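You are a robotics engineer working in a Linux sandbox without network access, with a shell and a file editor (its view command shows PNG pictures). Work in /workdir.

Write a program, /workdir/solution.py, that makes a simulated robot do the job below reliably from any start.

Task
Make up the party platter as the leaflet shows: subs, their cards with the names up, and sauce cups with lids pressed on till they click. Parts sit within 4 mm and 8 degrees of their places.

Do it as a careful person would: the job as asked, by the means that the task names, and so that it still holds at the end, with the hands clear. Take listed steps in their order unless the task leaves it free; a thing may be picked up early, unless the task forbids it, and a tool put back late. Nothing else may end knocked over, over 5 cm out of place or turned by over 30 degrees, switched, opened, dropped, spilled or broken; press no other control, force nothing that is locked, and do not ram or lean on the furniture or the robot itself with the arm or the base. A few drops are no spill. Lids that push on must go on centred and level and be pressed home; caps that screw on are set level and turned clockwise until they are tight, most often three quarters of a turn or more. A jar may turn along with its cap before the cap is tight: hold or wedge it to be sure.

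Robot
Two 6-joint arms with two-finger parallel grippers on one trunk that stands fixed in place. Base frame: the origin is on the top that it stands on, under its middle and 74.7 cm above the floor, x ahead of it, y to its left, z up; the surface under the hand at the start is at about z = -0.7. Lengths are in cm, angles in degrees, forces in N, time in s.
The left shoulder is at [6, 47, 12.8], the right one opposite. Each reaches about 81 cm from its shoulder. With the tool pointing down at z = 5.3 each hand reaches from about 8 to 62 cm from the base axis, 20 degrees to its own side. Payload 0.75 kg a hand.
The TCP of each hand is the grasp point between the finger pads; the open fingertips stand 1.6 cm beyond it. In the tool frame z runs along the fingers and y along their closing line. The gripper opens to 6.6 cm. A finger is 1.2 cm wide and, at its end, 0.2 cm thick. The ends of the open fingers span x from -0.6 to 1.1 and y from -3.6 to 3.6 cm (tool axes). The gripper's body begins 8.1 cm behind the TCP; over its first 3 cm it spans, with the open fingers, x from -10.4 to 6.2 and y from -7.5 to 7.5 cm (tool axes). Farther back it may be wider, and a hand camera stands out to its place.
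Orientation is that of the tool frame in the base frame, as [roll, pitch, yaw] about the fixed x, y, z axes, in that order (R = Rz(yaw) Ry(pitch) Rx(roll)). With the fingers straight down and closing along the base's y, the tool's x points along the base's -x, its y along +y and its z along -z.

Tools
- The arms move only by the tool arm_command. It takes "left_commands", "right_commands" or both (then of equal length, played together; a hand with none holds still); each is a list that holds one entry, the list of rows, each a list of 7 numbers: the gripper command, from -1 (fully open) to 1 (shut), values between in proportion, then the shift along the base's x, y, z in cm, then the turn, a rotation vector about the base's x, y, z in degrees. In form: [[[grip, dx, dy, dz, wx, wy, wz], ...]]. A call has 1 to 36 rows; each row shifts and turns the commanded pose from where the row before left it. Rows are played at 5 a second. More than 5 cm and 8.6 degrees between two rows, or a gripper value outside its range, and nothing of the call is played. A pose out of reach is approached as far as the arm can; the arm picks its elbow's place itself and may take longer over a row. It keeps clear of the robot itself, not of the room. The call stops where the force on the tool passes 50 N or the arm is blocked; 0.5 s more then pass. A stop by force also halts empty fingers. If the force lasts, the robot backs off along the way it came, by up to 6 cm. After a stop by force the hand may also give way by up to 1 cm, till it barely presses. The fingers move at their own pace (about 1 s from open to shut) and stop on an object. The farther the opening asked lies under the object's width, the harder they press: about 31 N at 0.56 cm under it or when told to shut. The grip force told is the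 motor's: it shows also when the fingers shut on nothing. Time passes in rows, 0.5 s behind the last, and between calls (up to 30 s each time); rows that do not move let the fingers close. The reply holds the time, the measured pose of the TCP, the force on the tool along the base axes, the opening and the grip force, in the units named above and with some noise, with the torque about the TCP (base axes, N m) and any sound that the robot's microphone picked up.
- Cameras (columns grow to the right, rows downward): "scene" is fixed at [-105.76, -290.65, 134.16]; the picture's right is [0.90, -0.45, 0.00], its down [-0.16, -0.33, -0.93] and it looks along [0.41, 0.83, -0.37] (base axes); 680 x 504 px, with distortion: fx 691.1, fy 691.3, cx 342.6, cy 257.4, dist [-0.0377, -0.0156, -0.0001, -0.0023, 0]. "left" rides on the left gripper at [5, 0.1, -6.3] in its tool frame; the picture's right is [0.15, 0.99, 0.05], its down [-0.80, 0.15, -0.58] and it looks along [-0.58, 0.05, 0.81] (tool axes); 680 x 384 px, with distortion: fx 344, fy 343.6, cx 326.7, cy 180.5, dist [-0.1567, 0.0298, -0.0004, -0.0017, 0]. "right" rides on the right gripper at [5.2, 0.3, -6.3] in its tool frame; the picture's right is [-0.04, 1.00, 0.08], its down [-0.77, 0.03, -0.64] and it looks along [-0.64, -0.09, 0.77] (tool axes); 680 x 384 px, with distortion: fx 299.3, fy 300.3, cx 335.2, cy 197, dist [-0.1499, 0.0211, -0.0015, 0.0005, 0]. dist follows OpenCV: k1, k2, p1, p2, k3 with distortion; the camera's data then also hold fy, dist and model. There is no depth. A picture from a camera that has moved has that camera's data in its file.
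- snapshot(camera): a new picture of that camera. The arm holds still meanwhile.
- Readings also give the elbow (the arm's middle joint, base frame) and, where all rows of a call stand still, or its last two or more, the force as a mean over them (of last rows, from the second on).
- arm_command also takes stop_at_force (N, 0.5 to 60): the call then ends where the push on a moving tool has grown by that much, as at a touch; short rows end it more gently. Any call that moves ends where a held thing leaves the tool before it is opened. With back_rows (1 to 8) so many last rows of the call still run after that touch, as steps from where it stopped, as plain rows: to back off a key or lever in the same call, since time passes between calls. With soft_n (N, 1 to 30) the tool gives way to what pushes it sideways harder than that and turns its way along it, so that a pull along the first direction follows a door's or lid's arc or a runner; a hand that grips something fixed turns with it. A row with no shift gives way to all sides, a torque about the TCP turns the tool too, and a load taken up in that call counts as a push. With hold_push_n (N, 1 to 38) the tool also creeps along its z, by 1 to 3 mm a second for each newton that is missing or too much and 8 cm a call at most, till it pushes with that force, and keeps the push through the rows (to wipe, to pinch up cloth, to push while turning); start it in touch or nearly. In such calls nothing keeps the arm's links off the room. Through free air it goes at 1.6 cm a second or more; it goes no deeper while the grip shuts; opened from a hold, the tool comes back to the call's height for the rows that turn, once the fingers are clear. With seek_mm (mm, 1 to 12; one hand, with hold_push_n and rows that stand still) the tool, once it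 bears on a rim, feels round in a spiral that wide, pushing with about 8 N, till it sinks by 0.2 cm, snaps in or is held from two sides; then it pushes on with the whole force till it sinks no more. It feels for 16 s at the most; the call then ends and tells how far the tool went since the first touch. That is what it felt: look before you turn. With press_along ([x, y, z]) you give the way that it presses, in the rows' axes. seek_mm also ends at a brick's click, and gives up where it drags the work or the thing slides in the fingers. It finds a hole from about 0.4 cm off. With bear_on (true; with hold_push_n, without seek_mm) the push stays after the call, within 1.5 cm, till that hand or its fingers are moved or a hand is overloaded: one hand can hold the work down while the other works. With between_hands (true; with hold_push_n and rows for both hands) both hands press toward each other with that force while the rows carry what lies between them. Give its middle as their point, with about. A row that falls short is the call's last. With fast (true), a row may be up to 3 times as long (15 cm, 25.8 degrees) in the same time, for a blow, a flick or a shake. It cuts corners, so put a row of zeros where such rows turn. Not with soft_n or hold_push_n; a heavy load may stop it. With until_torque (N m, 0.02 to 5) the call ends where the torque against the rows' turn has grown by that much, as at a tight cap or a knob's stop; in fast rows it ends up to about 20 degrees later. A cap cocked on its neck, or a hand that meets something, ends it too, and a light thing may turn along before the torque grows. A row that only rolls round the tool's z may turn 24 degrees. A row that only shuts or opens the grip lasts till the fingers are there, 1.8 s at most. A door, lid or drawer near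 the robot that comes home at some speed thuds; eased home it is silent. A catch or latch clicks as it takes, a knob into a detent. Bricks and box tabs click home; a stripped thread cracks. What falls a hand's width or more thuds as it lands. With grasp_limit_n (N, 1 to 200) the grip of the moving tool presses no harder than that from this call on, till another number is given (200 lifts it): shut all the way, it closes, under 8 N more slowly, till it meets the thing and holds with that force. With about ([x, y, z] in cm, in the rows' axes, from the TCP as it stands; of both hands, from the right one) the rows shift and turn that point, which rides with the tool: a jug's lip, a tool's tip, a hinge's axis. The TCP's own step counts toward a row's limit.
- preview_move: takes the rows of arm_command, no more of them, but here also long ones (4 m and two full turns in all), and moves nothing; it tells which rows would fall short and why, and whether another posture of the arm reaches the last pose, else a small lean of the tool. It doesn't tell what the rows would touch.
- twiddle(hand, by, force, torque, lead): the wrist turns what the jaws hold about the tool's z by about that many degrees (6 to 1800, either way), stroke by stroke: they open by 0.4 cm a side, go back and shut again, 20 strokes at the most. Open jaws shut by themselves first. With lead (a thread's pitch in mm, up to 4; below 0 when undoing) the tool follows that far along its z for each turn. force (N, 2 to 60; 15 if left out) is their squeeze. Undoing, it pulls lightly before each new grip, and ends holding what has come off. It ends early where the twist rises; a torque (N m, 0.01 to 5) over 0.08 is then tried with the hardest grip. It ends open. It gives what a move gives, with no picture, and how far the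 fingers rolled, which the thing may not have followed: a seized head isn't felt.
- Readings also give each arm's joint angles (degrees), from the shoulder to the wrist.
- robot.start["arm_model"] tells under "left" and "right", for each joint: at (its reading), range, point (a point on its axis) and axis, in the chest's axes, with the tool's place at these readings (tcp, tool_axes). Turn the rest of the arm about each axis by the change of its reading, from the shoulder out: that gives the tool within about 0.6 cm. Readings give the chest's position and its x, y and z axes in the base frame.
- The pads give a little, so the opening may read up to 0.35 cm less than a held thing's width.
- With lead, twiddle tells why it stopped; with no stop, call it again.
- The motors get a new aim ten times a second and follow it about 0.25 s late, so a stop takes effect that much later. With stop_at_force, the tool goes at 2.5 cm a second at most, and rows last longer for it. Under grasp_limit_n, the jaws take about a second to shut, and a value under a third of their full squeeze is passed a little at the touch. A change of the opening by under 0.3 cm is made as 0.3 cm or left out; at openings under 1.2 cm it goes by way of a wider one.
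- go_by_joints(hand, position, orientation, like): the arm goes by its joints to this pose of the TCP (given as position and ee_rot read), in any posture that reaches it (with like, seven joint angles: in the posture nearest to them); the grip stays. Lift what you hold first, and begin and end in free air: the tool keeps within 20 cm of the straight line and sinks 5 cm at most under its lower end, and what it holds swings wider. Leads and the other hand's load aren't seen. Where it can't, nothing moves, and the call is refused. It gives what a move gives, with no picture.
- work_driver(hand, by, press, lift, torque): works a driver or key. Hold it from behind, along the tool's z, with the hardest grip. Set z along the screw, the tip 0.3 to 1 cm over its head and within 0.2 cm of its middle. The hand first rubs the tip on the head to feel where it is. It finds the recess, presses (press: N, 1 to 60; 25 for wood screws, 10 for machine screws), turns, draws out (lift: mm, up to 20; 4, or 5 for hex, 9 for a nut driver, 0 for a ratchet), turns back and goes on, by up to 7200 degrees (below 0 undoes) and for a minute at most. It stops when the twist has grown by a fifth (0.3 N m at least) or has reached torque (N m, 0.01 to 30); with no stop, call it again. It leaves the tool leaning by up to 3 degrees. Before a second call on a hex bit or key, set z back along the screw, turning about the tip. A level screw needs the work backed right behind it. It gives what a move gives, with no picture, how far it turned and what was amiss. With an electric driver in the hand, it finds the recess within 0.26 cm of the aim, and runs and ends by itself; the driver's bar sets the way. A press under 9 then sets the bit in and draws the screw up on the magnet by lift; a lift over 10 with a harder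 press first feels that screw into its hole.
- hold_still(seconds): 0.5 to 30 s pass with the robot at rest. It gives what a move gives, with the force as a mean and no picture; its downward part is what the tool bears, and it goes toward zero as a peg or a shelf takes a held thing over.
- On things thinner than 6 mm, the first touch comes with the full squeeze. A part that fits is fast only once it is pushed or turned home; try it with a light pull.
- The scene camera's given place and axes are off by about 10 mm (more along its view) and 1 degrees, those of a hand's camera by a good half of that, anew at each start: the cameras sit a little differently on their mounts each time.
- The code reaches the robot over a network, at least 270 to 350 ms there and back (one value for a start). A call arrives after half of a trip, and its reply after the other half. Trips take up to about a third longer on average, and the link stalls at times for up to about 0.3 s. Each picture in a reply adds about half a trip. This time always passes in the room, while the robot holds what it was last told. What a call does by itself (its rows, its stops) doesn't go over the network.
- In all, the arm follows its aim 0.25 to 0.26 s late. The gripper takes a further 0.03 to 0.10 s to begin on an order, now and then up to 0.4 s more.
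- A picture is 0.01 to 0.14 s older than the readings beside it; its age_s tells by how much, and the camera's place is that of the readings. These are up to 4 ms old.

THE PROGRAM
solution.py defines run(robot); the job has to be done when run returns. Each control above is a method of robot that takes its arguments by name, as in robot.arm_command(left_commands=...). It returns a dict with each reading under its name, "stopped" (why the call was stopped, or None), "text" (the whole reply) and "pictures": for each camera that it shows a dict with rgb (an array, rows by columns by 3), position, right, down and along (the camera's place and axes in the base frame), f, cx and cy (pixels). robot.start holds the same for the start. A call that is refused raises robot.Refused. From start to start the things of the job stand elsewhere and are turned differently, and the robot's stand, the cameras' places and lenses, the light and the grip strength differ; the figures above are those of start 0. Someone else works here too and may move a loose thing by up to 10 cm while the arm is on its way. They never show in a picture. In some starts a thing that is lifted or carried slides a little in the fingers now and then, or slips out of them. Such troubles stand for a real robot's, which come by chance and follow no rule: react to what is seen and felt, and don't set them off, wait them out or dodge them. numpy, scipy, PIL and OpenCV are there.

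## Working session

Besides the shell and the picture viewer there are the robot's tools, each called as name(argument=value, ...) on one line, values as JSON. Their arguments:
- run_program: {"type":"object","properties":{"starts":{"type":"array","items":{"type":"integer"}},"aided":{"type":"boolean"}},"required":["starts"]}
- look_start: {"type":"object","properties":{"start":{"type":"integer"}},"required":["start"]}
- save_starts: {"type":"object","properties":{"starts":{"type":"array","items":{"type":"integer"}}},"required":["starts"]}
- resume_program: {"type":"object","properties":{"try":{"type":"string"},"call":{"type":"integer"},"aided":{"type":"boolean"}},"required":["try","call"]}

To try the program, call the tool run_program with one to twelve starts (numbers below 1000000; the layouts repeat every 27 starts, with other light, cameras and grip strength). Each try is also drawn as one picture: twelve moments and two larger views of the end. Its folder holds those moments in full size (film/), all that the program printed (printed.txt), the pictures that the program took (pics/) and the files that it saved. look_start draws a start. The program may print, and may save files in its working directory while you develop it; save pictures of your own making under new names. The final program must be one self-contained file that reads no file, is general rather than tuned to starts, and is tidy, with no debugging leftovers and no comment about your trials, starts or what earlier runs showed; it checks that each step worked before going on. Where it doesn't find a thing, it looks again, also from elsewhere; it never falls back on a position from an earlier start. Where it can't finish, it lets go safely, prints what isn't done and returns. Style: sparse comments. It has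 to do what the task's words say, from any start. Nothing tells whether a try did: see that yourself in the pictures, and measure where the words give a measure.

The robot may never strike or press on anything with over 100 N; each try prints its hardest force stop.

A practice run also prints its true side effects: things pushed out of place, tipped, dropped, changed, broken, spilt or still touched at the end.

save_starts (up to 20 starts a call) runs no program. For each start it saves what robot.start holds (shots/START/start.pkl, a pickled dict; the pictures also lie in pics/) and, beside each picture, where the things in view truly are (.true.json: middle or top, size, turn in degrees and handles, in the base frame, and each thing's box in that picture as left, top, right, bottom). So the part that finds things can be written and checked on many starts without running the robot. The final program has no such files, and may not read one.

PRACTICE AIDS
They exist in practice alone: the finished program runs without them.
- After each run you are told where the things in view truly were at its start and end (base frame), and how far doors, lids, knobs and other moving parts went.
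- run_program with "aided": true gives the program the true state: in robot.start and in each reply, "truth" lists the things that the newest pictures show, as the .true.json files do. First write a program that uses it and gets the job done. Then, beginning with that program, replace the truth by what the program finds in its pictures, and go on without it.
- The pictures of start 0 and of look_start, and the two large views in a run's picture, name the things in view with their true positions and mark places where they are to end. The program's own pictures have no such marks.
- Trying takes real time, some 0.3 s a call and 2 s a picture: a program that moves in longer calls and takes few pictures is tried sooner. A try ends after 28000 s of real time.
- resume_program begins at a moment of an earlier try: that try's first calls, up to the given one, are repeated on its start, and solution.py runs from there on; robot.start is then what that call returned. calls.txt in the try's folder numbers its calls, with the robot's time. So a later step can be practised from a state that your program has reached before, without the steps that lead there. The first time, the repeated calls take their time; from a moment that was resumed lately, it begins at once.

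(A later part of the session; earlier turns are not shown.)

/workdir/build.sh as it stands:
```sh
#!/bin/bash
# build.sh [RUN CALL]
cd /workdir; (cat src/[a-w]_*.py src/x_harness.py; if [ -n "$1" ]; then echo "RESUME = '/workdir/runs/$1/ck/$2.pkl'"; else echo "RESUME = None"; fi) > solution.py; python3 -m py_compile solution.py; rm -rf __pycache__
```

```bash
cd /workdir && cat src/h_hands.py src/i_job.py
```

```text
# ---------------------------------------------------------------- handling

class Hands(Survey):
    """Picks parts up and puts them down, looking before each move that has to be exact."""

    def miss(self, arm, part, how):
        if arm.asked == 0:
            arm.jaws(min(arm.width + 2.5, OPEN))
        if not self.other(arm).load:
            self.find_again(part)
        raise Mishap(f"the {part} {how}")

    def close_on(self, arm, part, grasp, side_view):
        """From the standoff: looks, goes in and grips."""
        arm.settle(backed(part.T @ grasp, part.STANDOFF), 0.15, 1)
        before = part.T
        if not self.confirm(part, [arm.look(), side_view]):
            self.miss(arm, part, "wasn't between the fingers")
        if isinstance(part, Round):
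            part.T = pose(part.at, before)
        T = part.T @ grasp
        if not arm.reaches(T, 0.3, 2.0):
            raise Mishap(f"the {part} lies out of reach")
        arm.glide(backed(T, part.STANDOFF - 0.5), 0.5)
        arm.settle(backed(T, part.STANDOFF - 0.5))
        arm.glide(T, 0.5, free=False, rest=2)
        if (inv(arm.T) @ T)[2, 3] > 0.45:
            raise Mishap(f"the fingers don't get round the {part}")
        arm.squeeze(part.SQUEEZE)
        width = 2 * np.abs(grasp[:3, 1]) @ part.half if isinstance(part, Coloured) else 2 * part.half[0]
        if not 0.7 * width - 0.12 < arm.width < width + 0.55:
            self.miss(arm, part, "wasn't gripped")
        part.T = moved(part.T, np.r_[0, 0, 0, part.turn_onto(arm.T[:3, 1]) / 2])
        arm.load, arm.hold = part, part.clamped(inv(arm.T) @ part.T)
        arm.hold[1, 3] = 0

    def pick(self, arm, part, grasp, side_view):
        self.travel(arm, backed(part.T @ grasp, part.STANDOFF))
        self.close_on(arm, part, grasp, side_view)
        part.seat = None
        loose = shifted(arm.T, 1.3 * UP)
        arm.follow(arm.line(arm.T, loose, 0.7) + arm.line(loose, arm.drawn_out(shifted(loose, 1.2 * UP)), 0.7))

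    def release(self, arm):
        part, arm.load = arm.load, None
        arm.jaws(min(2 * part.half[1] + 1.1, OPEN))
        if arm.width < arm.asked - 0.3:
            # Fingers that press outwards would take along what stops them.
            arm.jaws(arm.width - 0.3)
        arm.glide(backed(arm.T, part.STANDOFF), 0.8)
        arm.jaws(part.opening)

    def way_to_put(self, arm, target):
        """The best pose of the hand that has its load at the target, and its cost."""
        Ts = target @ arm.load.turns() @ inv(arm.hold)
        costs = self.strain(arm, Ts, arm.load, arm.load.opening - 1)
        return Ts[costs.argmin()], costs.min()

    def carry(self, arm, target, above):
        T, cost = self.way_to_put(arm, target)
        if cost > 60:
            raise Mishap(f"the {arm.load} can't be put down as it is held")
        T = shifted(T, above * UP)
        if np.linalg.norm(difference(T, arm.T) / np.repeat([5, 20], 3)) > 1:
            self.park(self.other(arm))
        self.travel(arm, T)
        arm.settle(T, 0.15, 1)

    @staticmethod
    def turned_like(part, target):
        Ts = target @ part.turns()
        return Ts[np.sum(Ts[:, :3, :3] * part.T[:3, :3], (1, 2)).argmax()]

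    def check_hold(self, arm, views):
        """Sees how the load sits in the fingers, which it may have slid or swung in."""
        part, tool = arm.load, views[0].tool
        spread = (0.3, 0.3, 0.3, 3, 3, 0.01 if isinstance(part, Round) else 3)
        best, views = Fit(tool @ arm.hold), [self.visible(view, part) for view in views]
        model = self.unsunk(part.model_in_grip(arm.hold[1, :3], arm.width), part.T)
        pads = pose(TIP * [1, 1, 0] + np.clip(arm.hold[2, 3] - part.half[2] / 2, 0, 1.4) * UP)
        for swing, drop in itertools.product((0, 12, -12, 24, -24, 36, -36, 50, -50), (0, 0.5, 1.0, -0.5)):
            T = shifted(tool @ pads @ pose(R=rot_y(swing)) @ inv(pads) @ arm.hold, -drop * UP)
            fit = fit_edges(views, model, T, spread, (16, 10, 6, 5))
            if fit.merit * (0.3 + fit.least_share) > (1.1 + abs(swing) / 80) * best.merit * (0.3 + best.least_share):
                best = fit
            if best.least_share > 0.72:
                break
        if best.share < 0.45:
            raise Mishap(f"the {part} doesn't show in the hand")
        arm.hold = part.clamped(inv(tool) @ best.T)
        part.T = tool @ arm.hold

    @staticmethod
    def lower(arm, T, step=0.25):
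        arm.glide(T, step, free=False, rest=2)
        return arm.T[2, 3] - T[2, 3] < 0.42

    def set_aside(self, arm, stop):
        part = arm.load
        self.carry(arm, stop, 1.5)
        self.check_hold(arm, [arm.look(), self.watch(self.other(arm), part)])
        T = self.turned_like(part, stop) @ inv(arm.hold)
        arm.glide(shifted(T, 0.6 * UP), 0.5)
        self.lower(arm, T)
        self.release(arm)
        if isinstance(part, Cup):
            part.T = pose((*part.at[:2], self.platter.table + part.half[2]))

    def watch(self, arm, part):
        """A look at what the other hand holds and at the platter, across that hand's own view."""
        holder, platter = self.other(arm), self.platter
        own = unit((holder.T @ holder.mount)[:3, 3] - part.at)
        solids = holder.solids() + [p.solid() for p in self.parts if 0 < np.linalg.norm(p.at - part.at) < 22]
        landmarks = apply(platter.T, np.r_[Platter.RIM.points[::40], Platter.WELLS * 2] * platter.scale)

        def in_sight(cameras, marks):
            back = cameras[:, None, :3, 3] - marks
            rays = marks + back * np.linspace(0.08, 0.8, 12)[:, None, None, None]
            free = np.min([solid.distance(rays).min(0) for solid in solids], 0) > 0
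            return np.mean(free & arm.open_view.clear(-back @ cameras[:, :3, :3]), 1)

        def dislike(Ts):
            cameras = Ts @ arm.mount
            way = unit(cameras[:, :3, 3] - part.at)
            return 3 * (way @ own) ** 2 - part.BROADSIDE * np.abs(way @ part.T[:3, 1]) \
                - 7 * in_sight(cameras, part.solid().corners()[::3]) + 6 * np.exp(-5 * in_sight(cameras, landmarks))

        return self.look_at(part.at, 19, dislike, arm)

    def hover(self, arm, place):
        """Brings the load over its place and looks with both hands. Gives the platter's pose."""
        for _ in range(4):
            self.carry(arm, self.platter.T @ place.T, place.depth + 1.2)
            views, hold = [self.watch(self.other(arm), arm.load), arm.look()][::-1], arm.hold
            self.check_hold(arm, views)
            platter = self.platter_in(views)
            if platter is None:
                self.park(self.other(arm))
                self.park(arm)
                self.find_platter_again()
            elif np.linalg.norm(difference(arm.hold, hold)[3:]) < 9:
                return platter
        raise Mishap(f"the {arm.load} can't be lined up with its place")

    def set_in(self, arm, place):
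        """Lowers the load into its hollow or onto its cup, with the fingertips staying above the platter."""
        for _ in range(3):
            platter = self.hover(arm, place)
            T = self.turned_like(arm.load, platter @ place.T) @ inv(arm.hold)
            above, half_way = (shifted(T, z * UP) for z in (place.depth + 0.25, 0.45 * place.depth))
            tips = apply(T, np.vstack(list(finger_bodies(arm.width))))[:, 2].min()
            arm.glide(above, 0.3)
            arm.settle(above, 0.05, 5)
            if self.lower(arm, half_way):
                if not place.under:
                    arm.settle(half_way, 0.12, 2, free=False)
                if self.lower(arm, shifted(T, max(platter[2, 3] + 0.3 - tips, 0) * UP)):
                    return self.release(arm)
        raise Mishap(f"the {arm.load} doesn't go into its place")

    def hand_over(self, giver, goal):
        card, taker = giver.load, self.other(giver)
        Ts = np.array([pose((x, y, self.platter.table + 16), rot_z(yaw))
                       for x in (22, 28, 34) for y in (-5, 0, 5) for yaw in range(0, 360, 15)])
        options = []
        onward = self.grip_costs(card, [goal], 1.8, True)[0, self.arms.index(taker)].min(1)
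        for grasp, later in zip(card.grasps(), np.minimum(onward + Card.TAKING, 25 + Card.GIVING)):
            grasp = card.turns()[int(grasp[0, 2] * inv(giver.hold)[0, 2] > 0)] @ grasp
            costs = later + self.strain(giver, Ts @ inv(giver.hold)) + self.strain(taker, Ts @ grasp, card, card.opening) / 3
            options.append((costs.min(), Ts[costs.argmin()], grasp))
        cost, T, grasp = min(options, key=lambda option: option[0])
        if cost > 60:
            raise Mishap(f"the {card} can't be handed over")
        self.travel(giver, T @ inv(giver.hold))
        side_view = self.watch(taker, card)
        self.check_hold(giver, [giver.look(), side_view])
        taker.asked = card.opening
        self.travel(taker, backed(card.T @ grasp, 12))
        taker.glide(backed(card.T @ grasp, card.STANDOFF), 1.5)
        self.close_on(taker, card, grasp, side_view)
        self.release(giver)
        giver.glide(backed(giver.T, 8), 2)
        self.park(giver)
        return taker

    def peck(self, arm, target, offsets, tilt):
        """Feels for the slot with one corner of the card, then rocks the card upright and home."""
        card = arm.load
        side = 1 if inv(arm.hold)[0, 3] > 0 else -1
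        hold, (hx, _, hz), depth = arm.hold, card.half, Platter.DEPTH * card.scale
        slot = backed(self.turned_like(card, target), hz - depth)

        def at(inset, aside, height, lean):
            corner = pose((side * (hx - inset), aside, height), rot_y(side * lean))
            return slot @ corner @ pose((-side * hx, 0, hz)) @ inv(hold)

        def short_of(start, *stages):
            path = []
            for *end, rows in stages:
                path += [at(*key) for key in np.linspace(start, end, rows + 1)[1:]]
                start = end
            arm.follow(path, rest=2, free=False)
            return card.at[2] - (path[-1] @ hold)[2, 3]

        while tilt > 2 and self.strain(arm, at(0.6, 0, -0.55, tilt)[None], card)[0] > 60:
            tilt -= 2
        for y in offsets:
            over, inside = (0.6, y, 0.3, tilt), (0.6, y, -0.55, tilt)
            arm.glide(at(*over), 0.4)
            arm.settle(at(*over), 0.03, 2)
            if short_of(over, (*inside, 6)) < 0.28:
                rocked = short_of(inside, (-0.3, y, -0.6, tilt, 5), (-0.3, y, -0.65, 0, 8)) < 0.4
                return rocked and short_of((-0.3, y, -0.65, 0), (-0.05, y, -depth, 0, 4)) < 0.35
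        return False

    def slot_in(self, arm, place):
        card = arm.load
        for spacing, share in zip((0.06, 0.1, 0.05, 0.13, 0.08), (1, 1, 0.55, 1, 0.35)):
            offsets = spacing * np.array([0, 1, -1, 2, -2, 3, -3])
            if self.peck(arm, self.hover(arm, place) @ place.T, offsets, share * card.TILT):
                views = [arm.look(), self.other(arm).look()]
                platter = self.platter_in(views)
                self.check_hold(arm, views)
                if platter is not None and place.holds(inv(platter) @ card.T):
                    return self.release(arm)
            arm.glide(shifted(arm.T, 1.5 * UP), 0.5)
        raise Mishap(f"the {card} doesn't go into its slot")

    def press(self, arm, lid):
        """Pushes on the middle of the lid with shut fingertips, harder and harder till it clicks."""
        top = lid.at + lid.half[2] * UP
        R = arm.T[:3, :3]
        T = pose(top - R @ (TIP - [np.clip(5 * R[2, 0], -0.5, 0.5), 0, 0]), R)
        arm.squeeze(200)
        arm.glide(shifted(T, 0.4 * UP), 0.5)
        arm.settle(shifted(T, 0.4 * UP))
        arm.glide(T, 0.2, free=False)
        for force in range(5, 60, 6):
            if not arm.clicked and arm.force[2] < 35:
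                arm.follow([shifted(T, -0.15 * UP)], rest=2, free=False, push=force)
        arm.follow([T, T] + arm.line(T, shifted(T, 2 * UP), 0.7))
        arm.asked = OPEN
        return arm.clicked


# ---------------------------------------------------------------- the job

class Place:
    """Where a part belongs, in the platter's frame. A lid's place follows its cup's."""

    def __init__(self, kind, flavour, point, scale, under=None):
        self.kind, self.flavour, self.scale, self.under, self.part = kind, flavour, scale, under, None
        self.depth = (kind.HALF[2] if under else Platter.DEPTH) * scale
        self.bed = pose(np.multiply(point, scale) + (kind.HALF[2] * scale - self.depth) * UP)

    def __str__(self):
        return f"lid of the {self.under}" if self.under else f"{self.flavour} {self.kind.__name__.lower()}"

    @property
    def T(self):
        if not self.under:
            return self.bed
        cup = self.under.part
        return pose((*cup.seat[:2, 3], self.under.bed[2, 3] + cup.half[2]))

    def holds(self, seat, slack=0.0):
        foot = (self.depth / 2 - self.kind.HALF[2] * self.scale) * UP
        off = apply(seat, foot) - apply(self.T, foot)
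        turned = abs(wrap(bearing(seat[:3, 0]), 180)) if issubclass(self.kind, Coloured) else 0
        near = np.hypot(*off[:2]) < self.kind.LEEWAY + slack and abs(off[2]) < 0.45 + slack
        return near and max(turned, angle_between(seat[:3, 2], UP)) < 7 + 10 * slack


class Job(Hands):
    def __init__(self, robot):
        super().__init__(robot)
        self.steps = []

    def prepare(self):
        self.get_bearings()
        self.take_stock()
        (columns, sauces), scale = self.read_leaflet(), self.platter.scale
        subs = [[Place(Sub, f, point, scale) for point in Platter.POCKETS[columns.index(f)]] for f in FLAVOURS]
        cards = [Place(Card, f, Platter.SLOTS[columns.index(f)], scale) for f in FLAVOURS]
        cups = [Place(Cup, f, Platter.WELLS[sauces.index(f)], scale) for f in SAUCES]
        self.steps = subs + [cards] + [[cup] for cup in cups] + [[Place(Lid, None, (0, 0, 0), scale, cup)] for cup in cups]

    def best_leg(self, place):
        spare = [p for p in self.parts if isinstance(p, place.kind) and p.flavour == place.flavour and p.seat is None]
        if not spare:
            raise Failure(f"no {place} was found")
        return min((self.route(part, self.platter.T @ place.T) for part in spare), key=lambda leg: leg.cost)

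    def seated(self, part, place, views, slack=0.0):
        """Whether the views show the part in the place; if so it counts as put there."""
        platter = self.platter_in(views)
        if platter is None or not self.confirm(part, views) or not place.holds(inv(platter) @ part.T, slack):
            return False
        place.part, part.seat = part, inv(platter) @ part.T
        self.move_platter(platter)
        return True

    def make_leg(self, leg, place):
        arm, part, before = leg.arm, leg.part, leg.part.T

        def dislike(Ts):
            return 3 * (Ts[:, :3, 1] @ (before @ leg.grasp)[:3, 1]) ** 2 + 6 * part.end_on((Ts @ arm.mount)[:, :3, 3])

        side_view = self.look_at(part.at, 15, dislike, arm)
        if not self.confirm(part, [side_view]):
            return self.find_again(part)
        on_platter = not place.under and self.platter.solid().distance(part.at) < 3
        if on_platter and self.seated(part, place, [side_view], 0.01 * len(self.failed_at)):
            return
        if isinstance(part, Round):
            part.T = pose(part.at, before)
        leg = self.route(part, self.platter.T @ place.T)
        if leg.cost > 200:
            raise Mishap(f"there is no way to take the {part}")
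        arm, leg.arm.asked = leg.arm, part.opening
        self.park(self.other(arm))
        self.pick(arm, part, leg.grasp, side_view)
        if leg.stop is None:
            arm = self.hand_over(arm, self.platter.T @ place.T)
        elif not leg.last:
            return self.set_aside(arm, leg.stop)
        self.deliver(arm, place)

    def deliver(self, arm, place):
        part, arm.clicked = arm.load, False
        (self.slot_in if isinstance(part, Card) else self.set_in)(arm, place)
        if place.under:
            if not self.press(arm, part):
                raise Mishap(f"the {place} didn't click")
            place.part, part.seat = part, place.T
        else:
            part.T = self.turned_like(part, self.platter.T @ place.T)
            if not self.seated(part, place, [arm.look(), self.other(arm).look()]):
                raise Mishap(f"the {part} doesn't sit right")

    def let_go(self, arm):
        """Sets down whatever the hand holds, as nearly upright as it can."""
        if arm.holding:
            part, options = arm.load, []
            righting = turn_between(part.T[:3, 2], UP) if isinstance(part, Round) else part.turn_onto(UP)
            spots = np.array([pose(spot) for spot in self.free_spots(part)])
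            for share, yaw in itertools.product((1, 0.8, 0.6, 0.4, 0.2, 0), range(0, 360, 30)):
                R = rot_z(yaw) @ turn(share * righting)
                height = -((part.solid().corners() - part.at) @ R[2]).min()
                Ts = spots @ pose(height * UP, R @ part.T[:3, :3]) @ inv(arm.hold)
                options += zip(self.strain(arm, Ts, part) + (1 - share) * np.linalg.norm(righting) / 3, Ts)
            cost, T = min(options, key=lambda option: option[0])
            if cost < 60:
                self.park(self.other(arm))
                self.travel(arm, shifted(T, 1.5 * UP))
                self.lower(arm, T)
        if arm.load:
            self.release(arm)
        elif arm.asked == 0:
            arm.jaws(min(arm.width + 2.5, OPEN))

    def advance(self, place):
        for arm in self.arms:
            if part := arm.load:
                arm.squeeze(part.SQUEEZE)
            if part and not arm.holding:
                arm.load, part.SQUEEZE = None, min(type(part).SQUEEZE + 0.6, 200)
                if not self.other(arm).load:
                    self.find_again(part)
            elif not isinstance(part, Card):
                self.let_go(arm)
        for arm in self.arms:
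            if arm.load:
                goal = self.platter.T @ place.T
                return self.deliver(arm if self.way_to_put(arm, goal)[1] < 15 else self.hand_over(arm, goal), place)
        self.make_leg(self.best_leg(place), place)

    def fill(self, place):
        for _ in range(12):
            try:
                self.advance(place)
            except Mishap as mishap:
                print(f"Trying again: {mishap}")
                self.failed_at += [arm.T for arm in self.arms]
            if place.part:
                return self.failed_at.clear()
        raise Failure(f"the {place} couldn't be put in place")

    def order_cost(self, places):
        """What it costs to fill the places in this order, each part then being in the way of the later ones."""
        cost = 0
        for k, place in enumerate(places):
            self.reserved = [p.kind(self.platter.T @ p.T, p.scale).solid() for p in places[:k]]
            cost += min(self.best_leg(place).cost, 200)
        self.reserved = []
        return cost

    def work(self):
        for step in self.steps:
            while empty := [place for place in step if not place.part]:
                self.fill(min(itertools.permutations(empty), key=self.order_cost)[0])

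    def review(self):
        """Looks the full platter over and puts right what has shifted. Gives the lids that don't show."""
        views, doubtful = [self.look_at(self.platter.T[:3, 3], 24, None, arm) for arm in self.arms], []
        for place in sum(self.steps, []):
            part = place.part
            closer = (self.look_at(part.at, distance) for distance in (15, 19))
            for view in itertools.chain(best_views(views, part.at, 2), closer):
                part.T = self.platter.T @ part.seat
                if isinstance(part, Cup) or self.seated(part, place, [view], 0.2):
                    break
            else:
                if place.under:
                    doubtful.append(place)
                else:
                    place.part = part.seat = None
                    self.fill(place)
        return doubtful

    def withdraw(self):
        for arm, step in itertools.product(self.arms * 2, (self.let_go, self.park)):
            with suppress(Mishap):
                step(arm)


def run(robot):
    job = Job(robot)
    try:
        job.prepare()
        job.work()
        for place in job.review():
            print(f"The {place} clicked, but doesn't show in its place.")
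    except (Failure, Mishap) as trouble:
        print(f"Stopping: {trouble}")
    job.withdraw()
    undone = [str(place) for place in sum(job.steps, []) if not place.part] if job.steps else ["everything"]
    print("Not done: " + ", ".join(undone) if undone else "The platter is made up.")
```

```bash
cd /workdir && cat src/g_survey.py; cat dev/exp_slip.py; cat dev/tip3.py
```

```text
# ---------------------------------------------------------------- getting to know the table

class Survey(Planner):
    """Looks the table over, calibrates both arms on the platter and finds the parts."""

    WANTED = [(Sub, f, 2) for f in FLAVOURS] + [(Card, f, 1) for f in FLAVOURS] + [(Cup, None, 4), (Lid, None, 4)]
    ROUND = ((-5, 18, 21, -35, -25), (0, 27, 24, -65, -15), (0, 42, 22, -50, -12), (0, 44, 22, 0, -8), (22, 44, 22, 0, -8),
             (24, 28, 23, 0, -22), (12, 15, 21, 0, -28), (42, 15, 21, 0, -28), (72, 15, 21, 0, -28), (95, 22, 22, 0, -22),
             (72, 28, 23, 0, -22), (48, 28, 23, 0, -22), (45, 42, 22, 0, -12), (70, 40, 22, 0, -12))
    ANGLES = ((0, 25, 0, 26), (-45, 20, -10, 21), (-85, 0, 15, 24), (-10, -8, 20, 27),
              (15, 0, -20, 20), (50, 15, 10, 25), (90, -5, -15, 21), (130, -15, -10, 24))

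    def __init__(self, robot):
        super().__init__(robot)
        self.views, self.sights, self.fingers = [], [], {name: [] for name in HANDS}

    def look_from(self, arm, T):
        with suppress(Blocked):
            arm.follow(arm.arc(arm.T, T))
        self.views.append(arm.look())
        return self.views[-1]

    def swing_back(self, arm):
        with suppress(Blocked):
            arm.follow(arm.arc(arm.T, self.home(arm)))

    def adjust(self):
        calibrate(self.arms, self.platter, self.sights, self.fingers)
        for view in self.views:
            self.arms[HANDS.index(view.hand)].locate(view)

    def count(self, arm):
        return sum(view.hand == arm.name for view, _, _ in self.sights)

    def sight(self, arm, view):
        fit = self.platter.lock(view, self.platter.T, tries=4) if self.count(arm) else self.platter.search(view)
        if fit.hits > 100 and fit.share > 0.85:
            if not self.sights:
                self.platter.T = pose(fit.T[:3, 3], rot_z(bearing(fit.T[:3, 0])))
            fit.T = inv(view.T) @ fit.T
            self.sights.append((view, fit, self.platter.scale))
            self.adjust()

    def study_platter(self, arm):
        earlier = [view for view in self.views if view.hand == arm.name]
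        for farther in (0, 4):
            for yaw, pitch, roll, distance in self.ANGLES:
                centre = self.platter.T[:3, 3]
                R = downward(bearing(centre - arm.kin.shoulder) - arm.side * yaw, pitch, -arm.side * roll)
                T = arm.drawn_in(arm.aimed_at(centre, distance + farther, R), 2.5)
                T[0, 3], T[2, 3] = min(T[0, 3], 42), max(T[2, 3], 14)
                if arm.reaches(T):
                    self.sight(arm, self.look_from(arm, T))
            if self.count(arm) >= 5:
                break
        else:
            raise Failure(f"the {arm.name} hand can't make out the platter")
        for view in earlier:
            if view.sees(apply(self.platter.T, Platter.HOLLOWS.points)).mean() > 0.3:
                self.sight(arm, view)
        x, y, _ = self.platter.T[:3, 3]
        self.look_from(arm, arm.drawn_in(pose((min(x + 4, 44), y + arm.side * 5, 20), downward(0, 22)), 2))
        self.swing_back(arm)

    def get_bearings(self):
        for arm in self.arms:
            arm.glide(arm.drawn_in(shifted(arm.T, max(24 - arm.T[2, 3], 0) * UP)))
            for arm.asked, out in ((2.5, 30), (4.5, 26), (OPEN, 22)):
                self.look_from(arm, arm.spot(5, out, 22, 0, -20))
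            self.fingers[arm.name] = measure_mount(arm, self.views[-3:])
        self.adjust()
        for arm in self.arms:
            for spot in self.ROUND:
                self.look_from(arm, arm.spot(*spot))
            if arm is self.arms[0]:
                self.swing_back(arm)
        self.platter.T = black_oblong(self.views, self.platter.scale, self.platter.T[2, 3])
        for arm in self.arms[::-1]:
            self.study_platter(arm)
        self.leaflet = Leaflet(self.views, self.platter)
        self.fixtures = self.robot_solids() + [self.leaflet.solid()]
        self.board = find_board(self.views, self.platter, self.leaflet)

    def on_table(self, point):
        near = min(np.hypot(*(point - arm.kin.shoulder)[:2]) for arm in self.arms) < 76
        return near and point[0] > -8 and not self.leaflet.hides(point)

    def search(self, kind, flavour, views, within=lambda point: True, height=0.0):
        """Finds on the table, or lying anyhow on something of about that height."""
        return kind.search(views, self.platter.scale, self.platter.table + height,
                           lambda point: self.on_table(point) and within(point), flavour, height > 0)

    def look_round(self, variant):
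        """New pictures of the whole table."""
        views = []
        for arm in self.arms:
            self.park(self.other(arm))
            for swing, out, z, yaw, pitch in self.ROUND:
                T = arm.spot(swing + 5 * variant, out + 3 * (-1) ** variant, z, yaw + 20 * (-1) ** variant, pitch)
                if self.strain(arm, T[None])[0] < 6:
                    with suppress(Blocked):
                        self.travel(arm, T)
                    views.append(arm.look())
        return views

    def count_parts(self):
        found = distinct([part for kind, flavour, _ in self.WANTED for part in self.search(kind, flavour, self.views)])
        self.parts = sum(([part for part in found if isinstance(part, kind) and part.flavour == flavour][:number]
                          for kind, flavour, number in self.WANTED), [])
        self.rack = {part: part.share_of_rack() for part in self.parts if isinstance(part, Card)}
        if cups := [part for part in self.parts if isinstance(part, Cup)]:
            for cup, sauce in zip(cups, name_by_colour([cup.colour for cup in cups], SAUCES)):
                cup.flavour = sauce
        return len(self.parts) == sum(number for _, _, number in self.WANTED)

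    def take_stock(self):
        for variant in (1, 2, 3):
            if self.count_parts() or variant == 3:
                break
            self.views += self.look_round(variant)

    def look_at(self, point, distance, dislike=None, arm=None):
        """A picture of the place, by the given arm or else by the one that gets there best."""
        arm = arm or min(self.arms, key=lambda a: np.linalg.norm(point - a.kin.shoulder))
        if not self.other(arm).load:
            self.park(self.other(arm))
        arm.asked = OPEN
        with suppress(Blocked):
            self.travel(arm, self.vantage(arm, point, distance, dislike))
        return arm.look()

    def read_leaflet(self):
        plan = self.leaflet.read_plan(self.views)
        for distance, arm in itertools.product((22, 30), self.arms[::-1]):
            if not plan:
                view = self.look_at(self.leaflet.plan_at()[:3, 3], distance, lambda Ts: 4 * Ts[:, 0, 0], arm)
                plan = self.leaflet.read_plan([view])
        if not plan:
            raise Failure("the leaflet can't be read")
        return plan

    def visible(self, view, part=None):
        solids = [other.solid() for other in self.parts if other is not part and not isinstance(other, Lid)]
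        if part:
            rays = np.linspace(part.solid().corners(), view.T[:3, 3], 30)
            solids = [solid for solid in solids if solid.distance(rays[1:]).min() < 0]
        return view.without([solid.corners() for solid in solids] + self.arms[view.hand == HANDS[0]].hulls())

    def unsunk(self, model, T):
        """The model without the edges that lie down in the platter."""
        platter = self.platter.solid()
        return lambda view, eye: [(edges[platter.distance(apply(T, edges.points)) > 0.1], *rest)
                                  for edges, *rest in model(view, eye)]

    def confirm(self, part, views):
        """Whether the part shows about where it is thought to be; if so its pose is brought up to date."""
        fit, views = Fit(part.T), [self.visible(view, part) for view in views]
        for T, reaches in itertools.product(part.sways(), ((22, 14, 9, 6, 5), (9, 6, 5))):
            fit = max(fit, fit_edges(views, self.unsunk(part.model, T), T, part.PLAY, reaches), key=lambda f: f.merit)
            if fit.least_share > 0.85:
                break
        right_way_up = part.seat is not None or part.flipped(views, fit.T) < 0.5
        if good := fit.least_share > (0.45 if part.tipped else 0.6) and fit.hits > 20 and right_way_up:
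            part.T, part.fit = fit.T, fit
        return good

    def pick_out(self, part, views, radius, heights=(0,)):
        """Takes the part to be the first of its sort, that near to where it was, which isn't known as another."""
        old = part.at[:2].copy()
        alike = [other for other in self.parts if other is not part and (isinstance(part, Round) or str(other) == str(part))]

        def within(point):
            others = self.parts if isinstance(part, Cup) else ()
            return np.hypot(*(point[:2] - old)) < radius and all(p is part or p.solid().distance(point) > 0.8 for p in others)

        for find in distinct([find for z in heights for find in self.search(type(part), part.flavour, views, within, z)]):
            known = any(np.linalg.norm(find.mark - other.mark) < (3 if type(other) is type(part) else 0.35) for other in alike)
            unlike = isinstance(part, Cup) and np.linalg.norm(find.colour - part.colour) > (0.3 if find.tipped else 0.2)
            if not known and not unlike:
                part.T, part.fit, part.seat = find.T, find.fit, None
                return True
        return False

    def find_again(self, part):
        point, views, anywhere = np.r_[part.at[:2], self.platter.table + 2], [], (0, 1, 2.8, 4.6)

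        def dislike(Ts):
            cameras = Ts @ np.mean([arm.mount for arm in self.arms], 0)
            return 9 * (Ts[:, 2, 3] < 12) + 9 * (unit(cameras[:, :3, 3] - point)[:, 2] < 0.78) + sum(
                0.5 * Ts[:, :3, 0] @ view.tool[:3, 0] + 4 * np.exp(-np.sum((cameras - view.T)[:, :2, 3] ** 2, 1) / 100)
                for view in views)

        for distance, heights in ((20, ()), (22, (0,)), (25, (0,)), (28, anywhere), (34, (0,)), (34, anywhere)):
            views.append(self.look_at(point, distance, dislike))
            if self.pick_out(part, views, distance, heights):
                break
        else:
            if not any(self.pick_out(part, views + self.look_round(variant), 200, anywhere) for variant in (0, 1)):
                raise Failure(f"the {part} is nowhere to be seen")
        for card in self.rack if part in self.rack else ():
            if card.seat is None and self.pick_out(card, views, 15) and card.T[2, 2] > 0.9:
                self.rack[card] = card.share_of_rack()

    def platter_in(self, views):
        """The platter's pose as the first view has it, if it shows where expected. Ties the other views to that."""
        platter, clear, play = self.platter, [self.visible(view) for view in views], (0.7, 0.7, 0.1, 0.3, 0.3, 1.5)
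        starts = [fit_edges(clear, model, platter.T, play, (24, 16, 10)).T for model in (platter.outline, platter.with_foot)]
        T = max((fit_edges(clear, platter.with_foot, platter.T, play, (8, 6, 5), start) for start in [platter.T] + starts),
                key=lambda fit: fit.merit).T
        fits = [fit_edges([view], platter.with_foot, T, (0.1, 0.1, 0.05, 0.2, 0.2, 0.3), (6, 4, 3)) for view in clear]
        if sum(fit.hits - 0.55 * fit.tried for fit in fits) < 8:
            return None
        poses = [fit.T if fit.share > 0.6 else T for fit in fits]
        for view, seen in zip(views[1:], poses[1:]):
            view.T = poses[0] @ inv(seen) @ view.T
        return poses[0]

    def move_platter(self, T):
        self.platter.T = pose((*T[:2, 3], self.platter.T[2, 3]), rot_z(bearing(T[:3, 0])))
        for part in self.parts:
            if part.seat is not None:
                part.T = self.platter.T @ part.seat

    def find_platter_again(self):
        arms = [arm for arm in self.arms if not arm.load]
        self.platter.loads = [type(part)(part.seat, part.scale).solid() for part in self.parts if part.seat is not None]
        for distance, way, arm in itertools.product((25, 31), (0, 70, -70), arms):
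            view = self.look_at(self.platter.T[:3, 3], distance, lambda Ts: Ts[:, :3, 0] @ heading(way), arm)
            old = self.platter.T
            for guess in (lambda: old, lambda: self.platter.lock(view, old).T, lambda: self.platter.search(view).T):
                self.move_platter(guess())
                if (T := self.platter_in([view])) is not None:
                    return self.move_platter(T)
            self.move_platter(old)
        raise Failure("the platter can't be found again")

def EXP(job, spy):
    rnd = np.random.default_rng(SEED); send0, carry0, state, done = Arm.send, Job.carry, [0], {}
    def carry(s, *a):
        state[0] = 1
        try: carry0(s, *a)
        finally: state[0] = 0
    def send(a, steps, **k):
        if state[0] and isinstance(a.load, KINDS) and len(steps) > 12 and done.get(id(a.load), 0) < TIMES:
            done[id(a.load)] = done.get(id(a.load), 0) + 1
            r = int(rnd.integers(2, len(steps) - 7))
            a.read(a.robot.arm_command(**{a.name + '_commands': [[[1.0 if i < r else -1.0, *map(float, s)] for i, s in enumerate(steps[:r + 3])]]}))
            print(spy.n, 'SLIP', a.load, r, len(steps), a.load.at); a.lose_aim(); raise Blocked('slip')
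        send0(a, steps, **k)
    Arm.send, Job.carry = send, carry
    job.work(); job.review()
from tip import *
data=[]
for run,job,part,vs,t,c in cases():
    if t['tilt'] in (0,180): continue
    near=best_views(vs,c,6); cup=Cup(pose(c,rot_y(80)),part.scale)
    f=max((fit_edges(near,cup.model,pose(c,rot_z(a)@rot_y(t['tilt'])),(0.2,0.2,0.2,8,8,0.01),(7,5,4,4)) for a in range(0,360,15)),key=lambda f:f.merit)
    print(run,part,t['tilt'],f.hits,round(f.share,2),f.T[:3,3]-c,round(angle_between(f.T[:3,2],UP)),round(bearing(f.T[:3,2])))
    cup.T=f.T; data.append((cup,near,vs,c))
def score(p):
    Cup.HOOPS=[Edges.circle((0,0,z),r,36) for z,r in np.reshape(p,(3,2))]
    return [fit_edges(near,cup.model,cup.T,(0.6,0.6,0.6,12,12,0.01),(4,4)).share for cup,near,_,_ in data]
p=np.array([-1.8,2.1,1.1,2.5,1.8,2.61])
for it in range(2):
    for k in (3,2,1,0,5,4):
        s=[(np.mean(score(p+np.eye(6)[k]*d)),d) for d in np.arange(-0.15,0.16,0.03)]
        p[k]+=max(s)[1]; print(k,np.array(s)[:,0])
    print(p,np.array(score(p)))
cv2.imwrite('/tmp/m.png',np.vstack([np.hstack([crop(v,c,cup,fit_edges(near,cup.model,cup.T,(0.6,0.6,0.6,12,12,0.01),(4,4)).T) for v in vs]) for cup,near,vs,c in data[1:6]]))
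```

```bash
cd /workdir && ./build.sh 040_start131 576 && cat dev/exp_slip.py >> solution.py && echo "SEED, KINDS, TIMES = 3, Lid, 2" >> solution.py && python3 -m py_compile solution.py && tail -45 src/x_harness.py
```

```text
        try: follow0(a, path, rest, free, push, **k)
        finally: pickle.dump(dict(n=spy.n, hand=a.name, q0=q0, aim0=aim0, want=a.motor(np.array(path)), q=a.q, aim=a.aim, rows=spy.rows, free=free, push=push, play=a.play.copy(), force=a.force, stopped=a.reply['stopped'] or 'out of reach' in a.reply['text'], load=a.load and type(a.load).__name__), moves); moves.flush()
        d = difference(a.T, path[-1])
        if not free or np.linalg.norm(d[:3]) > 0.7: print(spy.n, '      move' + ' OFF' * free, len(path), d, 'F', a.force.round(), push or '')
    Arm.follow = follow

def final(spy, job):
    seen = {}
    for t in sum(spy.seen, []):
        seen = {k: o for k, o in seen.items() if o['name'] != t['name'] or np.linalg.norm(np.subtract(o['centre'], t['centre'])) > 3}
        seen[t['name'], tuple(t['centre'])] = t
    tp = [t for t in seen.values() if 'platter' in t['name']][0]; P = inv(pose(tp['centre'], rot_z(tp['yaw']))); out = []
    for place in sum(job.steps, []):
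        bed = (place.under or place).bed[:3, 3]; nm = place.kind.__name__.lower()
        t = min((t for t in seen.values() if t['name'].endswith(nm) and t['name'].startswith(place.flavour or '')), key=lambda t: np.linalg.norm(apply(P, t['centre']) - bed), default=None)
        out.append(t and f"{nm[:2]}{np.linalg.norm((apply(P, t['centre']) - bed)[:2]) * 10:.1f}" + (f"/t{t['tilt']}" if t['tilt'] > 3 else ''))
    print('FINAL', *out)

FITS = ('confirm', 'check_hold', 'platter_in')
run0 = run
def run(robot):
    np.set_printoptions(precision=2, suppress=True, linewidth=200)
    real = sys.stdout; sys.stdout = open('out.txt', 'w', 1); spy = Spy(robot); t0 = time.time()
    prepare0, review0 = Job.prepare, Job.review
    def prepare(job):
        if not RESUME:
            pickle.dump(robot.start, open('start.pkl', 'wb')); prepare0(job)
            print('scale', round(job.platter.scale, 3), len(job.parts), 'parts')
        instrument(spy, job)
        if 'EXP' in globals(): EXP(job, spy); raise Failure('experiment over')
    def review(job):
        print(spy.n, 'review'); spy.seen = []
        return review0(job)
    def resumed(job, robot):
        u = Unpk(open(RESUME, 'rb')); u.spy = spy; old, steps, spy.n = u.load(); job.__dict__.update(old.__dict__, reserved=[])
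        for a in job.arms: a.trail = []
    Job.prepare, Job.review = prepare, review
    if RESUME: Job.__init__ = resumed
    try:
        run0(spy)
        print('DONE', spy.n, spy.time, round(time.time() - t0), round(time.process_time()))
        print(open('out.txt').read().split('\n')[-3][:70], file=real)
        if spy.last: final(spy, spy.job)
    except Exception as e:
        traceback.print_exc(file=sys.stdout); print('FAILED', repr(e), file=real)
```

resume_program(try="040_start131", call=576, aided=true)

```text
start 131: the program ran to its end; ended at 2157 s after 455 calls; force stops 0; side effects: none; picture: runs/051_start131/film.png
truly, at the start (base frame, cm): party platter middle [38.4, -19.6, 0.6], turned -90.0 degrees; ham sub middle [31.9, 37.9, 2.3], turned 11.0 degrees; ham sub middle [14.9, 14.6, 2.3], turned -77.0 degrees; ham card middle [39.8, -45.4, 4.1], turned 101.0 degrees; turkey sub middle [49.0, 17.4, 3.0], turned -15.0 degrees; turkey sub middle [45.8, 26.9, 3.1], turned -25.0 degrees; turkey card middle [35.1, -46.3, 4.1], turned 101.0 degrees; veggie sub middle [40.8, 9.2, 3.5], turned -35.0 degrees; veggie sub middle [26.7, 17.2, 3.5], turned -80.0 degrees; veggie card middle [44.4, -44.5, 4.1], turned 101.0 degrees; marinara sauce cup middle [7.7, -25.7, 1.5], turned 12.0 degrees; garlic sauce cup middle [19.3, -55.8, 1.5], turned -46.0 degrees; pesto sauce cup middle [15.3, -7.5, 1.5], turned -99.0 degrees; honey mustard sauce cup middle [59.9, -49.6, 1.5], turned 148.0 degrees; sauce lid middle [30.9, -66.5, 0.3], turned -68.0 degrees; sauce lid middle [53.1, -67.0, 0.3], turned -33.0 degrees
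truly, at the end (base frame, cm): 
Not done: lid of the marinara cup, lid of the garlic cup, lid of the p
```

```bash
cd /workdir && grep -v "move\|settle" runs/051_start131/out.txt | cut -c1-170 | head -120
```

```text
576 make_leg == lid of the marinara cup right cost 0.8 last True at [ 47.11 -57.67  -0.04] lean 0 t 0
579     confirm sauce lid r 1 96 1.0 [-0.02 -0.08  0.04  0.09 -0.04  0.  ] 
581     confirm sauce lid r 2 166 0.83 [ 0.01  0.04 -0.11  0.62  0.09  0.  ] 
587 SLIP sauce lid 18 29 [29.24 -7.41 11.03]
Trying again: slip
589 find_again 
597 make_leg == lid of the marinara cup right cost 0.8 last True at [ 31.28 -66.31  -0.04] lean 0 t 1322.0
599     confirm sauce lid r 1 43 0.9 [ 0.08  0.1   0.1  -0.23  0.2   0.  ] | err [ 0.36  0.04 -0.06] yaw 0 tilt 0/0
601     confirm sauce lid r 2 115 0.76 [-0.09 -0.12 -0.13  0.42  0.07 -0.  ] | err [ 0.27 -0.08 -0.19] yaw 0 tilt 0/0
610 SLIP sauce lid 3 32 [ 33.5  -64.51   9.77]
Trying again: slip
612 find_again 
616 make_leg == lid of the marinara cup right cost 0.9 last True at [ 53.46 -66.61  -0.01] lean 0 t 1379.1
618     confirm sauce lid r 1 95 0.99 [-0.   -0.12  0.    0.07 -0.04 -0.  ] | err [ 0.25  0.02 -0.13] yaw 0 tilt 0/0
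620     confirm sauce lid r 2 163 0.81 [ 0.02  0.03 -0.09  0.6   0.01  0.  ] | err [ 0.27  0.05 -0.22] yaw 0 tilt 1/0
626   !! None  thud 
626 SLIP sauce lid 6 36 [ 54.66 -62.39  15.34]
Trying again: slip
628 find_again 
632 make_leg == lid of the marinara cup right cost 0.9 last True at [ 53.2  -66.5   -0.06] lean 0 t 1419.4
634     confirm sauce lid r 1 48 1.0 [ 0.06  0.04  0.   -0.13  0.44 -0.  ] | err [ 0.35  0.1  -0.18] yaw 0 tilt 1/0
636     confirm sauce lid r 2 116 0.76 [-0.06 -0.09 -0.07  0.4   0.25 -0.  ] | err [ 0.29  0.01 -0.25] yaw 0 tilt 1/0
643   !! None  thud 
643 SLIP sauce lid 7 33 [ 55.79 -50.43  12.43]
Trying again: slip
645 find_again 
649 make_leg == lid of the marinara cup right cost 0.9 last True at [ 52.41 -58.07   0.07] lean 1 t 1459.9
651     confirm sauce lid r 1 87 0.91 [ 0.03  0.16  0.16 -0.08  0.1  -0.  ] 
653     confirm sauce lid r 1 170 0.85 [-0.01 -0.03 -0.    0.39  0.04  0.  ] 
666     check_hold sauce lid r 1 89 0.66 [-0.01 -0.11  0.    1.83  1.11  0.  ] | err [-0.01 -0.14  0.21] yaw -0 tilt 2/179
666     platter_in  r 7 39 0.81 [-0.01 -0.1   0.05  0.1   0.08 -0.08] | err [ 0.   -0.06  0.05] yaw -0 tilt 0/0
666     platter_in  l 7 41 0.95 [-0.   -0.1   0.05  0.1   0.07 -0.06] | err [ 0.01 -0.05  0.05] yaw 0 tilt 0/0
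678     check_hold sauce lid r 1 95 0.72 [-0.01 -0.02  0.13  1.92 -0.4   0.  ] | err [-0.01 -0.11  0.2 ] yaw -0 tilt 2/180
678     platter_in  r 7 43 0.86 [ 0.01 -0.09  0.04  0.08  0.03 -0.06] | err [ 0.02 -0.05  0.04] yaw -0 tilt 0/0
678     platter_in  l 7 42 0.95 [-0.01 -0.1   0.04  0.09  0.08  0.04] | err [-0.   -0.05  0.04] yaw 0 tilt 0/0
686 release w 5.91
Trying again: the lid of the marinara cup didn't click
706 make_leg == lid of the marinara cup right cost 1.2 last True at [29.48 -7.54  4.1 ] lean 0 t 1558.5
709     confirm sauce lid r 2 80 0.83 [0.04 0.01 0.23 0.13 0.07 0.  ] | err [ 0.02 -0.08  0.21] yaw -0 tilt 0/180
711     confirm sauce lid r 2 166 0.83 [-0.01 -0.   -0.    0.2  -0.2  -0.  ] | err [ 0.01 -0.08  0.21] yaw -0 tilt 0/180
720     check_hold sauce lid r 1 93 0.76 [-0.06  0.01 -0.05 -0.13 -2.27 -0.01] | err [-0.06 -0.06  0.28] yaw -0 tilt 2/180
720     platter_in  r 7 67 0.85 [ 0.07 -0.06  0.06  0.2   0.16  0.04] | err [ 0.08 -0.01  0.06] yaw 0 tilt 0/0
720     platter_in  l 7 58 1.0 [-0.06 -0.12  0.03  0.1  -0.01  0.1 ] | err [-0.05 -0.08  0.03] yaw 0 tilt 0/0
724 release w 5.94
Trying again: the lid of the marinara cup didn't click
742 make_leg == lid of the marinara cup right cost 1.3 last True at [29.59 -7.54  4.13] lean 1 t 1626.6
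745     confirm sauce lid r 1 83 0.86 [-0.05 -0.23  0.26  0.09 -0.31 -0.  ] | err [-0.06 -0.22  0.27] yaw -0 tilt 1/180
747     confirm sauce lid r 1 157 0.79 [ 0.05  0.1  -0.09  0.69 -0.34 -0.  ] | err [-0.02 -0.12  0.18] yaw -0 tilt 1/180
757     check_hold sauce lid r 1 98 0.73 [ 0.01 -0.02 -0.01  1.53  1.7   0.01] | err [ 0.07 -0.18  0.19] yaw -0 tilt 3/180
757     platter_in  r 7 47 0.94 [ 0.01 -0.11  0.08 -0.09 -0.02 -0.16] | err [ 0.02 -0.07  0.08] yaw -0 tilt 0/0
757     platter_in  l 7 72 1.0 [ 0.03 -0.12  0.07 -0.04  0.08 -0.11] | err [ 0.04 -0.08  0.07] yaw -0 tilt 0/0
769     check_hold sauce lid r 36 90 0.68 [-0.    0.    0.12  1.77  1.77  0.01] | err [ 0.   -0.15  0.15] yaw -0 tilt 2/180
769     platter_in  r 7 47 0.9 [ 0.01 -0.09  0.11 -0.15  0.04 -0.13] | err [ 0.02 -0.15  0.11] yaw -0 tilt 0/0
769     platter_in  l 7 70 1.0 [ 0.02 -0.1   0.1  -0.1   0.14 -0.15] | err [ 0.03 -0.16  0.1 ] yaw -0 tilt 0/0
772 release w 5.88
Trying again: the lid of the marinara cup didn't click
793 make_leg == lid of the marinara cup right cost 1.3 last True at [29.58 -7.58  4.1 ] lean 0 t 1713.7
796     confirm sauce lid r 1 81 0.84 [-0.1  -0.12  0.31  0.16 -0.24  0.  ] | err [-0.02 -0.25  0.29] yaw -0 tilt 1/180
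798     confirm sauce lid r 1 113 0.74 [ 0.    0.18 -0.06  0.54 -0.5   0.  ] | err [-0.02 -0.07  0.23] yaw -0 tilt 1/180
810     check_hold sauce lid r 1 93 0.76 [-0.    0.01 -0.06  0.01 -1.79 -0.  ] | err [-0.09 -0.07  0.23] yaw -0 tilt 2/180
810     platter_in  r 7 132 0.99 [ 0.06 -0.04  0.08  0.16  0.32  0.04] | err [ 0.07 -0.1   0.08] yaw 0 tilt 0/0
810     platter_in  l 7 44 0.9 [ 0.01 -0.09  0.07  0.14  0.06  0.05] | err [ 0.02 -0.15  0.07] yaw 0 tilt 0/0
817     check_hold sauce lid r 1 99 0.8 [ 0.02 -0.01  0.02 -0.25 -1.46 -0.01] | err [ 0.01 -0.07  0.23] yaw -0 tilt 1/180
817     platter_in  r 7 130 0.98 [ 0.06 -0.04  0.05  0.16  0.31  0.04] | err [ 0.06 -0.09  0.05] yaw 0 tilt 0/0
817     platter_in  l 7 45 0.94 [ 0.01 -0.09  0.04  0.13  0.02  0.08] | err [ 0.02 -0.15  0.04] yaw 0 tilt 0/0
820 release w 5.88
Trying again: the lid of the marinara cup didn't click
841 make_leg == lid of the marinara cup right cost 1.4 last True at [29.54 -7.56  4.18] lean 1 t 1796.5
844     confirm sauce lid r 1 85 0.89 [-0.15 -0.24  0.21  0.14 -0.13 -0.  ] | err [-0.12 -0.25  0.27] yaw -0 tilt 1/180
846     confirm sauce lid r 2 153 0.77 [ 0.09  0.15 -0.09 -0.16 -0.12 -0.  ] | err [-0.03 -0.1   0.18] yaw -0 tilt 0/180
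856     check_hold sauce lid r 1 81 0.68 [ 0.03 -0.05 -0.01  0.78  1.25  0.01] | err [ 0.07 -0.12  0.24] yaw -0 tilt 1/179
856     platter_in  r 7 58 0.94 [-0.   -0.07  0.01  0.2   0.05 -0.16] | err [ 0.01 -0.13  0.01] yaw -0 tilt 0/0
856     platter_in  l 7 61 0.97 [-0.01 -0.07  0.02  0.23  0.11 -0.11] | err [-0.   -0.12  0.02] yaw -0 tilt 0/0
863     check_hold sauce lid r 1 83 0.69 [-0.02  0.03  0.07  0.11  0.94  0.  ] | err [ 0.05 -0.05  0.21] yaw -0 tilt 1/179
863     platter_in  r 7 58 0.95 [ 0.01 -0.08  0.02  0.23  0.08 -0.13] | err [ 0.02 -0.13  0.02] yaw -0 tilt 0/0
863     platter_in  l 7 60 0.97 [ 0.   -0.07  0.02  0.23  0.1  -0.08] | err [ 0.01 -0.12  0.02] yaw -0 tilt 0/0
875     check_hold sauce lid r 1 91 0.76 [-0.02  0.03  0.09 -0.42  0.15 -0.  ] | err [-0.01 -0.12  0.23] yaw -0 tilt 0/180
875     platter_in  r 7 58 0.97 [ 0.02 -0.08  0.02  0.14  0.1  -0.13] | err [ 0.03 -0.14  0.02] yaw -0 tilt 0/0
875     platter_in  l 7 59 0.97 [ 0.01 -0.08  0.02  0.12  0.13 -0.16] | err [ 0.02 -0.13  0.02] yaw -0 tilt 0/0
Trying again: the sauce lid doesn't go into its place
888 release w 5.94
891 make_leg == lid of the marinara cup right cost 1.0 last True at [ 17.97 -26.96   0.2 ] lean 0 t 1892.4
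893     confirm sauce lid r 1 91 0.95 [-0.03 -0.    0.2  -0.   -0.09 -0.  ] | err [ 0.04 -0.11  0.27] yaw -0 tilt 0/180
895     confirm sauce lid r 1 181 0.91 [ 0.01 -0.01 -0.03 -0.47 -0.37 -0.  ] | err [ 0.05 -0.11  0.24] yaw -0 tilt 0/180
904     check_hold sauce lid r 1 96 0.7 [-0.05  0.04 -0.   -0.34 -1.51 -0.  ] | err [-0.02 -0.04  0.18] yaw -0 tilt 2/180
904     platter_in  r 7 93 1.0 [ 0.03 -0.01  0.13 -0.01  0.31 -0.05] | err [ 0.03 -0.07  0.13] yaw 0 tilt 0/0
904     platter_in  l 7 76 1.0 [ 0.04 -0.02  0.13 -0.06  0.23 -0.18] | err [ 0.05 -0.08  0.13] yaw -0 tilt 0/0
908 release w 5.94
Trying again: the lid of the marinara cup didn't click
929 make_leg == lid of the marinara cup right cost 1.7 last True at [29.6  -7.47  4.21] lean 0 t 1964.5
932     confirm sauce lid r 1 77 0.8 [ 0.03  0.03  0.18 -0.28 -0.1   0.  ] | err [0.02 0.   0.27] yaw -0 tilt 0/180
935     confirm sauce lid r 2 148 0.74 [ 0.01 -0.07 -0.06 -0.48 -0.32  0.  ] | err [ 0.03 -0.06  0.21] yaw -0 tilt 0/180
944     check_hold sauce lid r 1 91 0.73 [-0.05 -0.01 -0.04 -0.31 -0.05 -0.  ] | err [-0.   -0.1   0.18] yaw -0 tilt 0/179
944     platter_in  r 7 37 0.8 [ 0.07 -0.04  0.12  0.09  0.01 -0.04] | err [ 0.08 -0.1   0.12] yaw 0 tilt 0/0
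944     platter_in  l 7 79 1.0 [ 0.07 -0.06  0.11  0.09  0.03 -0.05] | err [ 0.08 -0.11  0.11] yaw 0 tilt 0/0
952     check_hold sauce lid r 1 94 0.77 [-0.01  0.01  0.01 -0.35  0.42  0.  ] | err [ 0.02 -0.1   0.19] yaw -0 tilt 0/180
952     platter_in  r 7 40 0.87 [ 0.08 -0.07  0.07  0.04  0.19 -0.01] | err [ 0.09 -0.13  0.07] yaw 0 tilt 0/0
952     platter_in  l 7 78 1.0 [ 0.09 -0.08  0.07 -0.01  0.19 -0.17] | err [ 0.09 -0.14  0.07] yaw -0 tilt 0/0
964     check_hold sauce lid r 1 91 0.76 [-0.01 -0.    0.09 -0.11  0.17  0.  ] | err [ 0.05 -0.04  0.19] yaw -0 tilt 0/180
964     platter_in  r 7 39 0.85 [ 0.1  -0.06  0.09  0.03  0.11 -0.04] | err [ 0.11 -0.11  0.09] yaw 0 tilt 0/0
964     platter_in  l 7 80 1.0 [ 0.1  -0.07  0.08  0.01  0.12 -0.12] | err [ 0.11 -0.13  0.08] yaw -0 tilt 0/0
967 release w 5.88
Trying again: the lid of the marinara cup didn't click
985 make_leg == lid of the marinara cup right cost 1.9 last True at [29.64 -7.53  3.98] lean 9 t 2060.1
988     confirm sauce lid r 1 78 0.81 [-0.02 -0.1   0.34  0.32 -0.14 -0.  ] | err [ 0.02 -0.18  0.2 ] yaw -0 tilt 1/180
990     confirm sauce lid r 2 96 0.63 [-0.04  0.14 -0.01  0.12  0.11  0.  ] | err [-0.02 -0.03  0.19] yaw -0 tilt 0/180
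1001     check_hold sauce lid r 1 109 0.83 [-0.05 -0.01  0.01  0.34 -2.22  0.  ] | err [-0.04 -0.06  0.22] yaw -0 tilt 2/179
1001     platter_in  r 7 50 0.86 [ 0.01 -0.04  0.01  0.14  0.16 -0.2 ] | err [ 0.01 -0.1   0.01] yaw -0 tilt 0/0
1001     platter_in  l 7 45 1.0 [-0.03 -0.09  0.01  0.14  0.18 -0.14] | err [-0.02 -0.15  0.01] yaw -0 tilt 0/0
1011     check_hold sauce lid r 1 105 0.8 [ 0.   -0.01  0.15  0.27 -1.37  0.  ] | err [-0.09 -0.07  0.2 ] yaw -0 tilt 2/180
1011     platter_in  r 7 57 0.89 [-0.04 -0.    0.02  0.07  0.06 -0.18] | err [-0.03 -0.06  0.02] yaw -0 tilt 0/0
1011     platter_in  l 7 43 1.0 [-0.03 -0.04  0.03  0.11  0.1  -0.09] | err [-0.02 -0.1   0.03] yaw -0 tilt 0/0
1021     check_hold sauce lid r 1 99 0.8 [-0.01 -0.01  0.16 -0.18 -0.74 -0.  ] | err [ 0.   -0.1   0.18] yaw -0 tilt 1/180
1021     platter_in  r 7 59 0.94 [-0.02 -0.02  0.    0.17  0.13 -0.21] | err [-0.02 -0.07  0.  ] yaw -0 tilt 0/0
1021     platter_in  l 7 44 1.0 [-0.03 -0.04 -0.01  0.19  0.17 -0.17] | err [-0.02 -0.1  -0.01] yaw -0 tilt 0/0
Trying again: the sauce lid doesn't go into its place
Stopping: the lid of the marinara cup couldn't be put in place
1027 release w 5.96
Not done: lid of the marinara cup, lid of the garlic cup, lid of the pesto cup, lid of the honey mustard cup
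DONE 1031 2157.0 977 24
```

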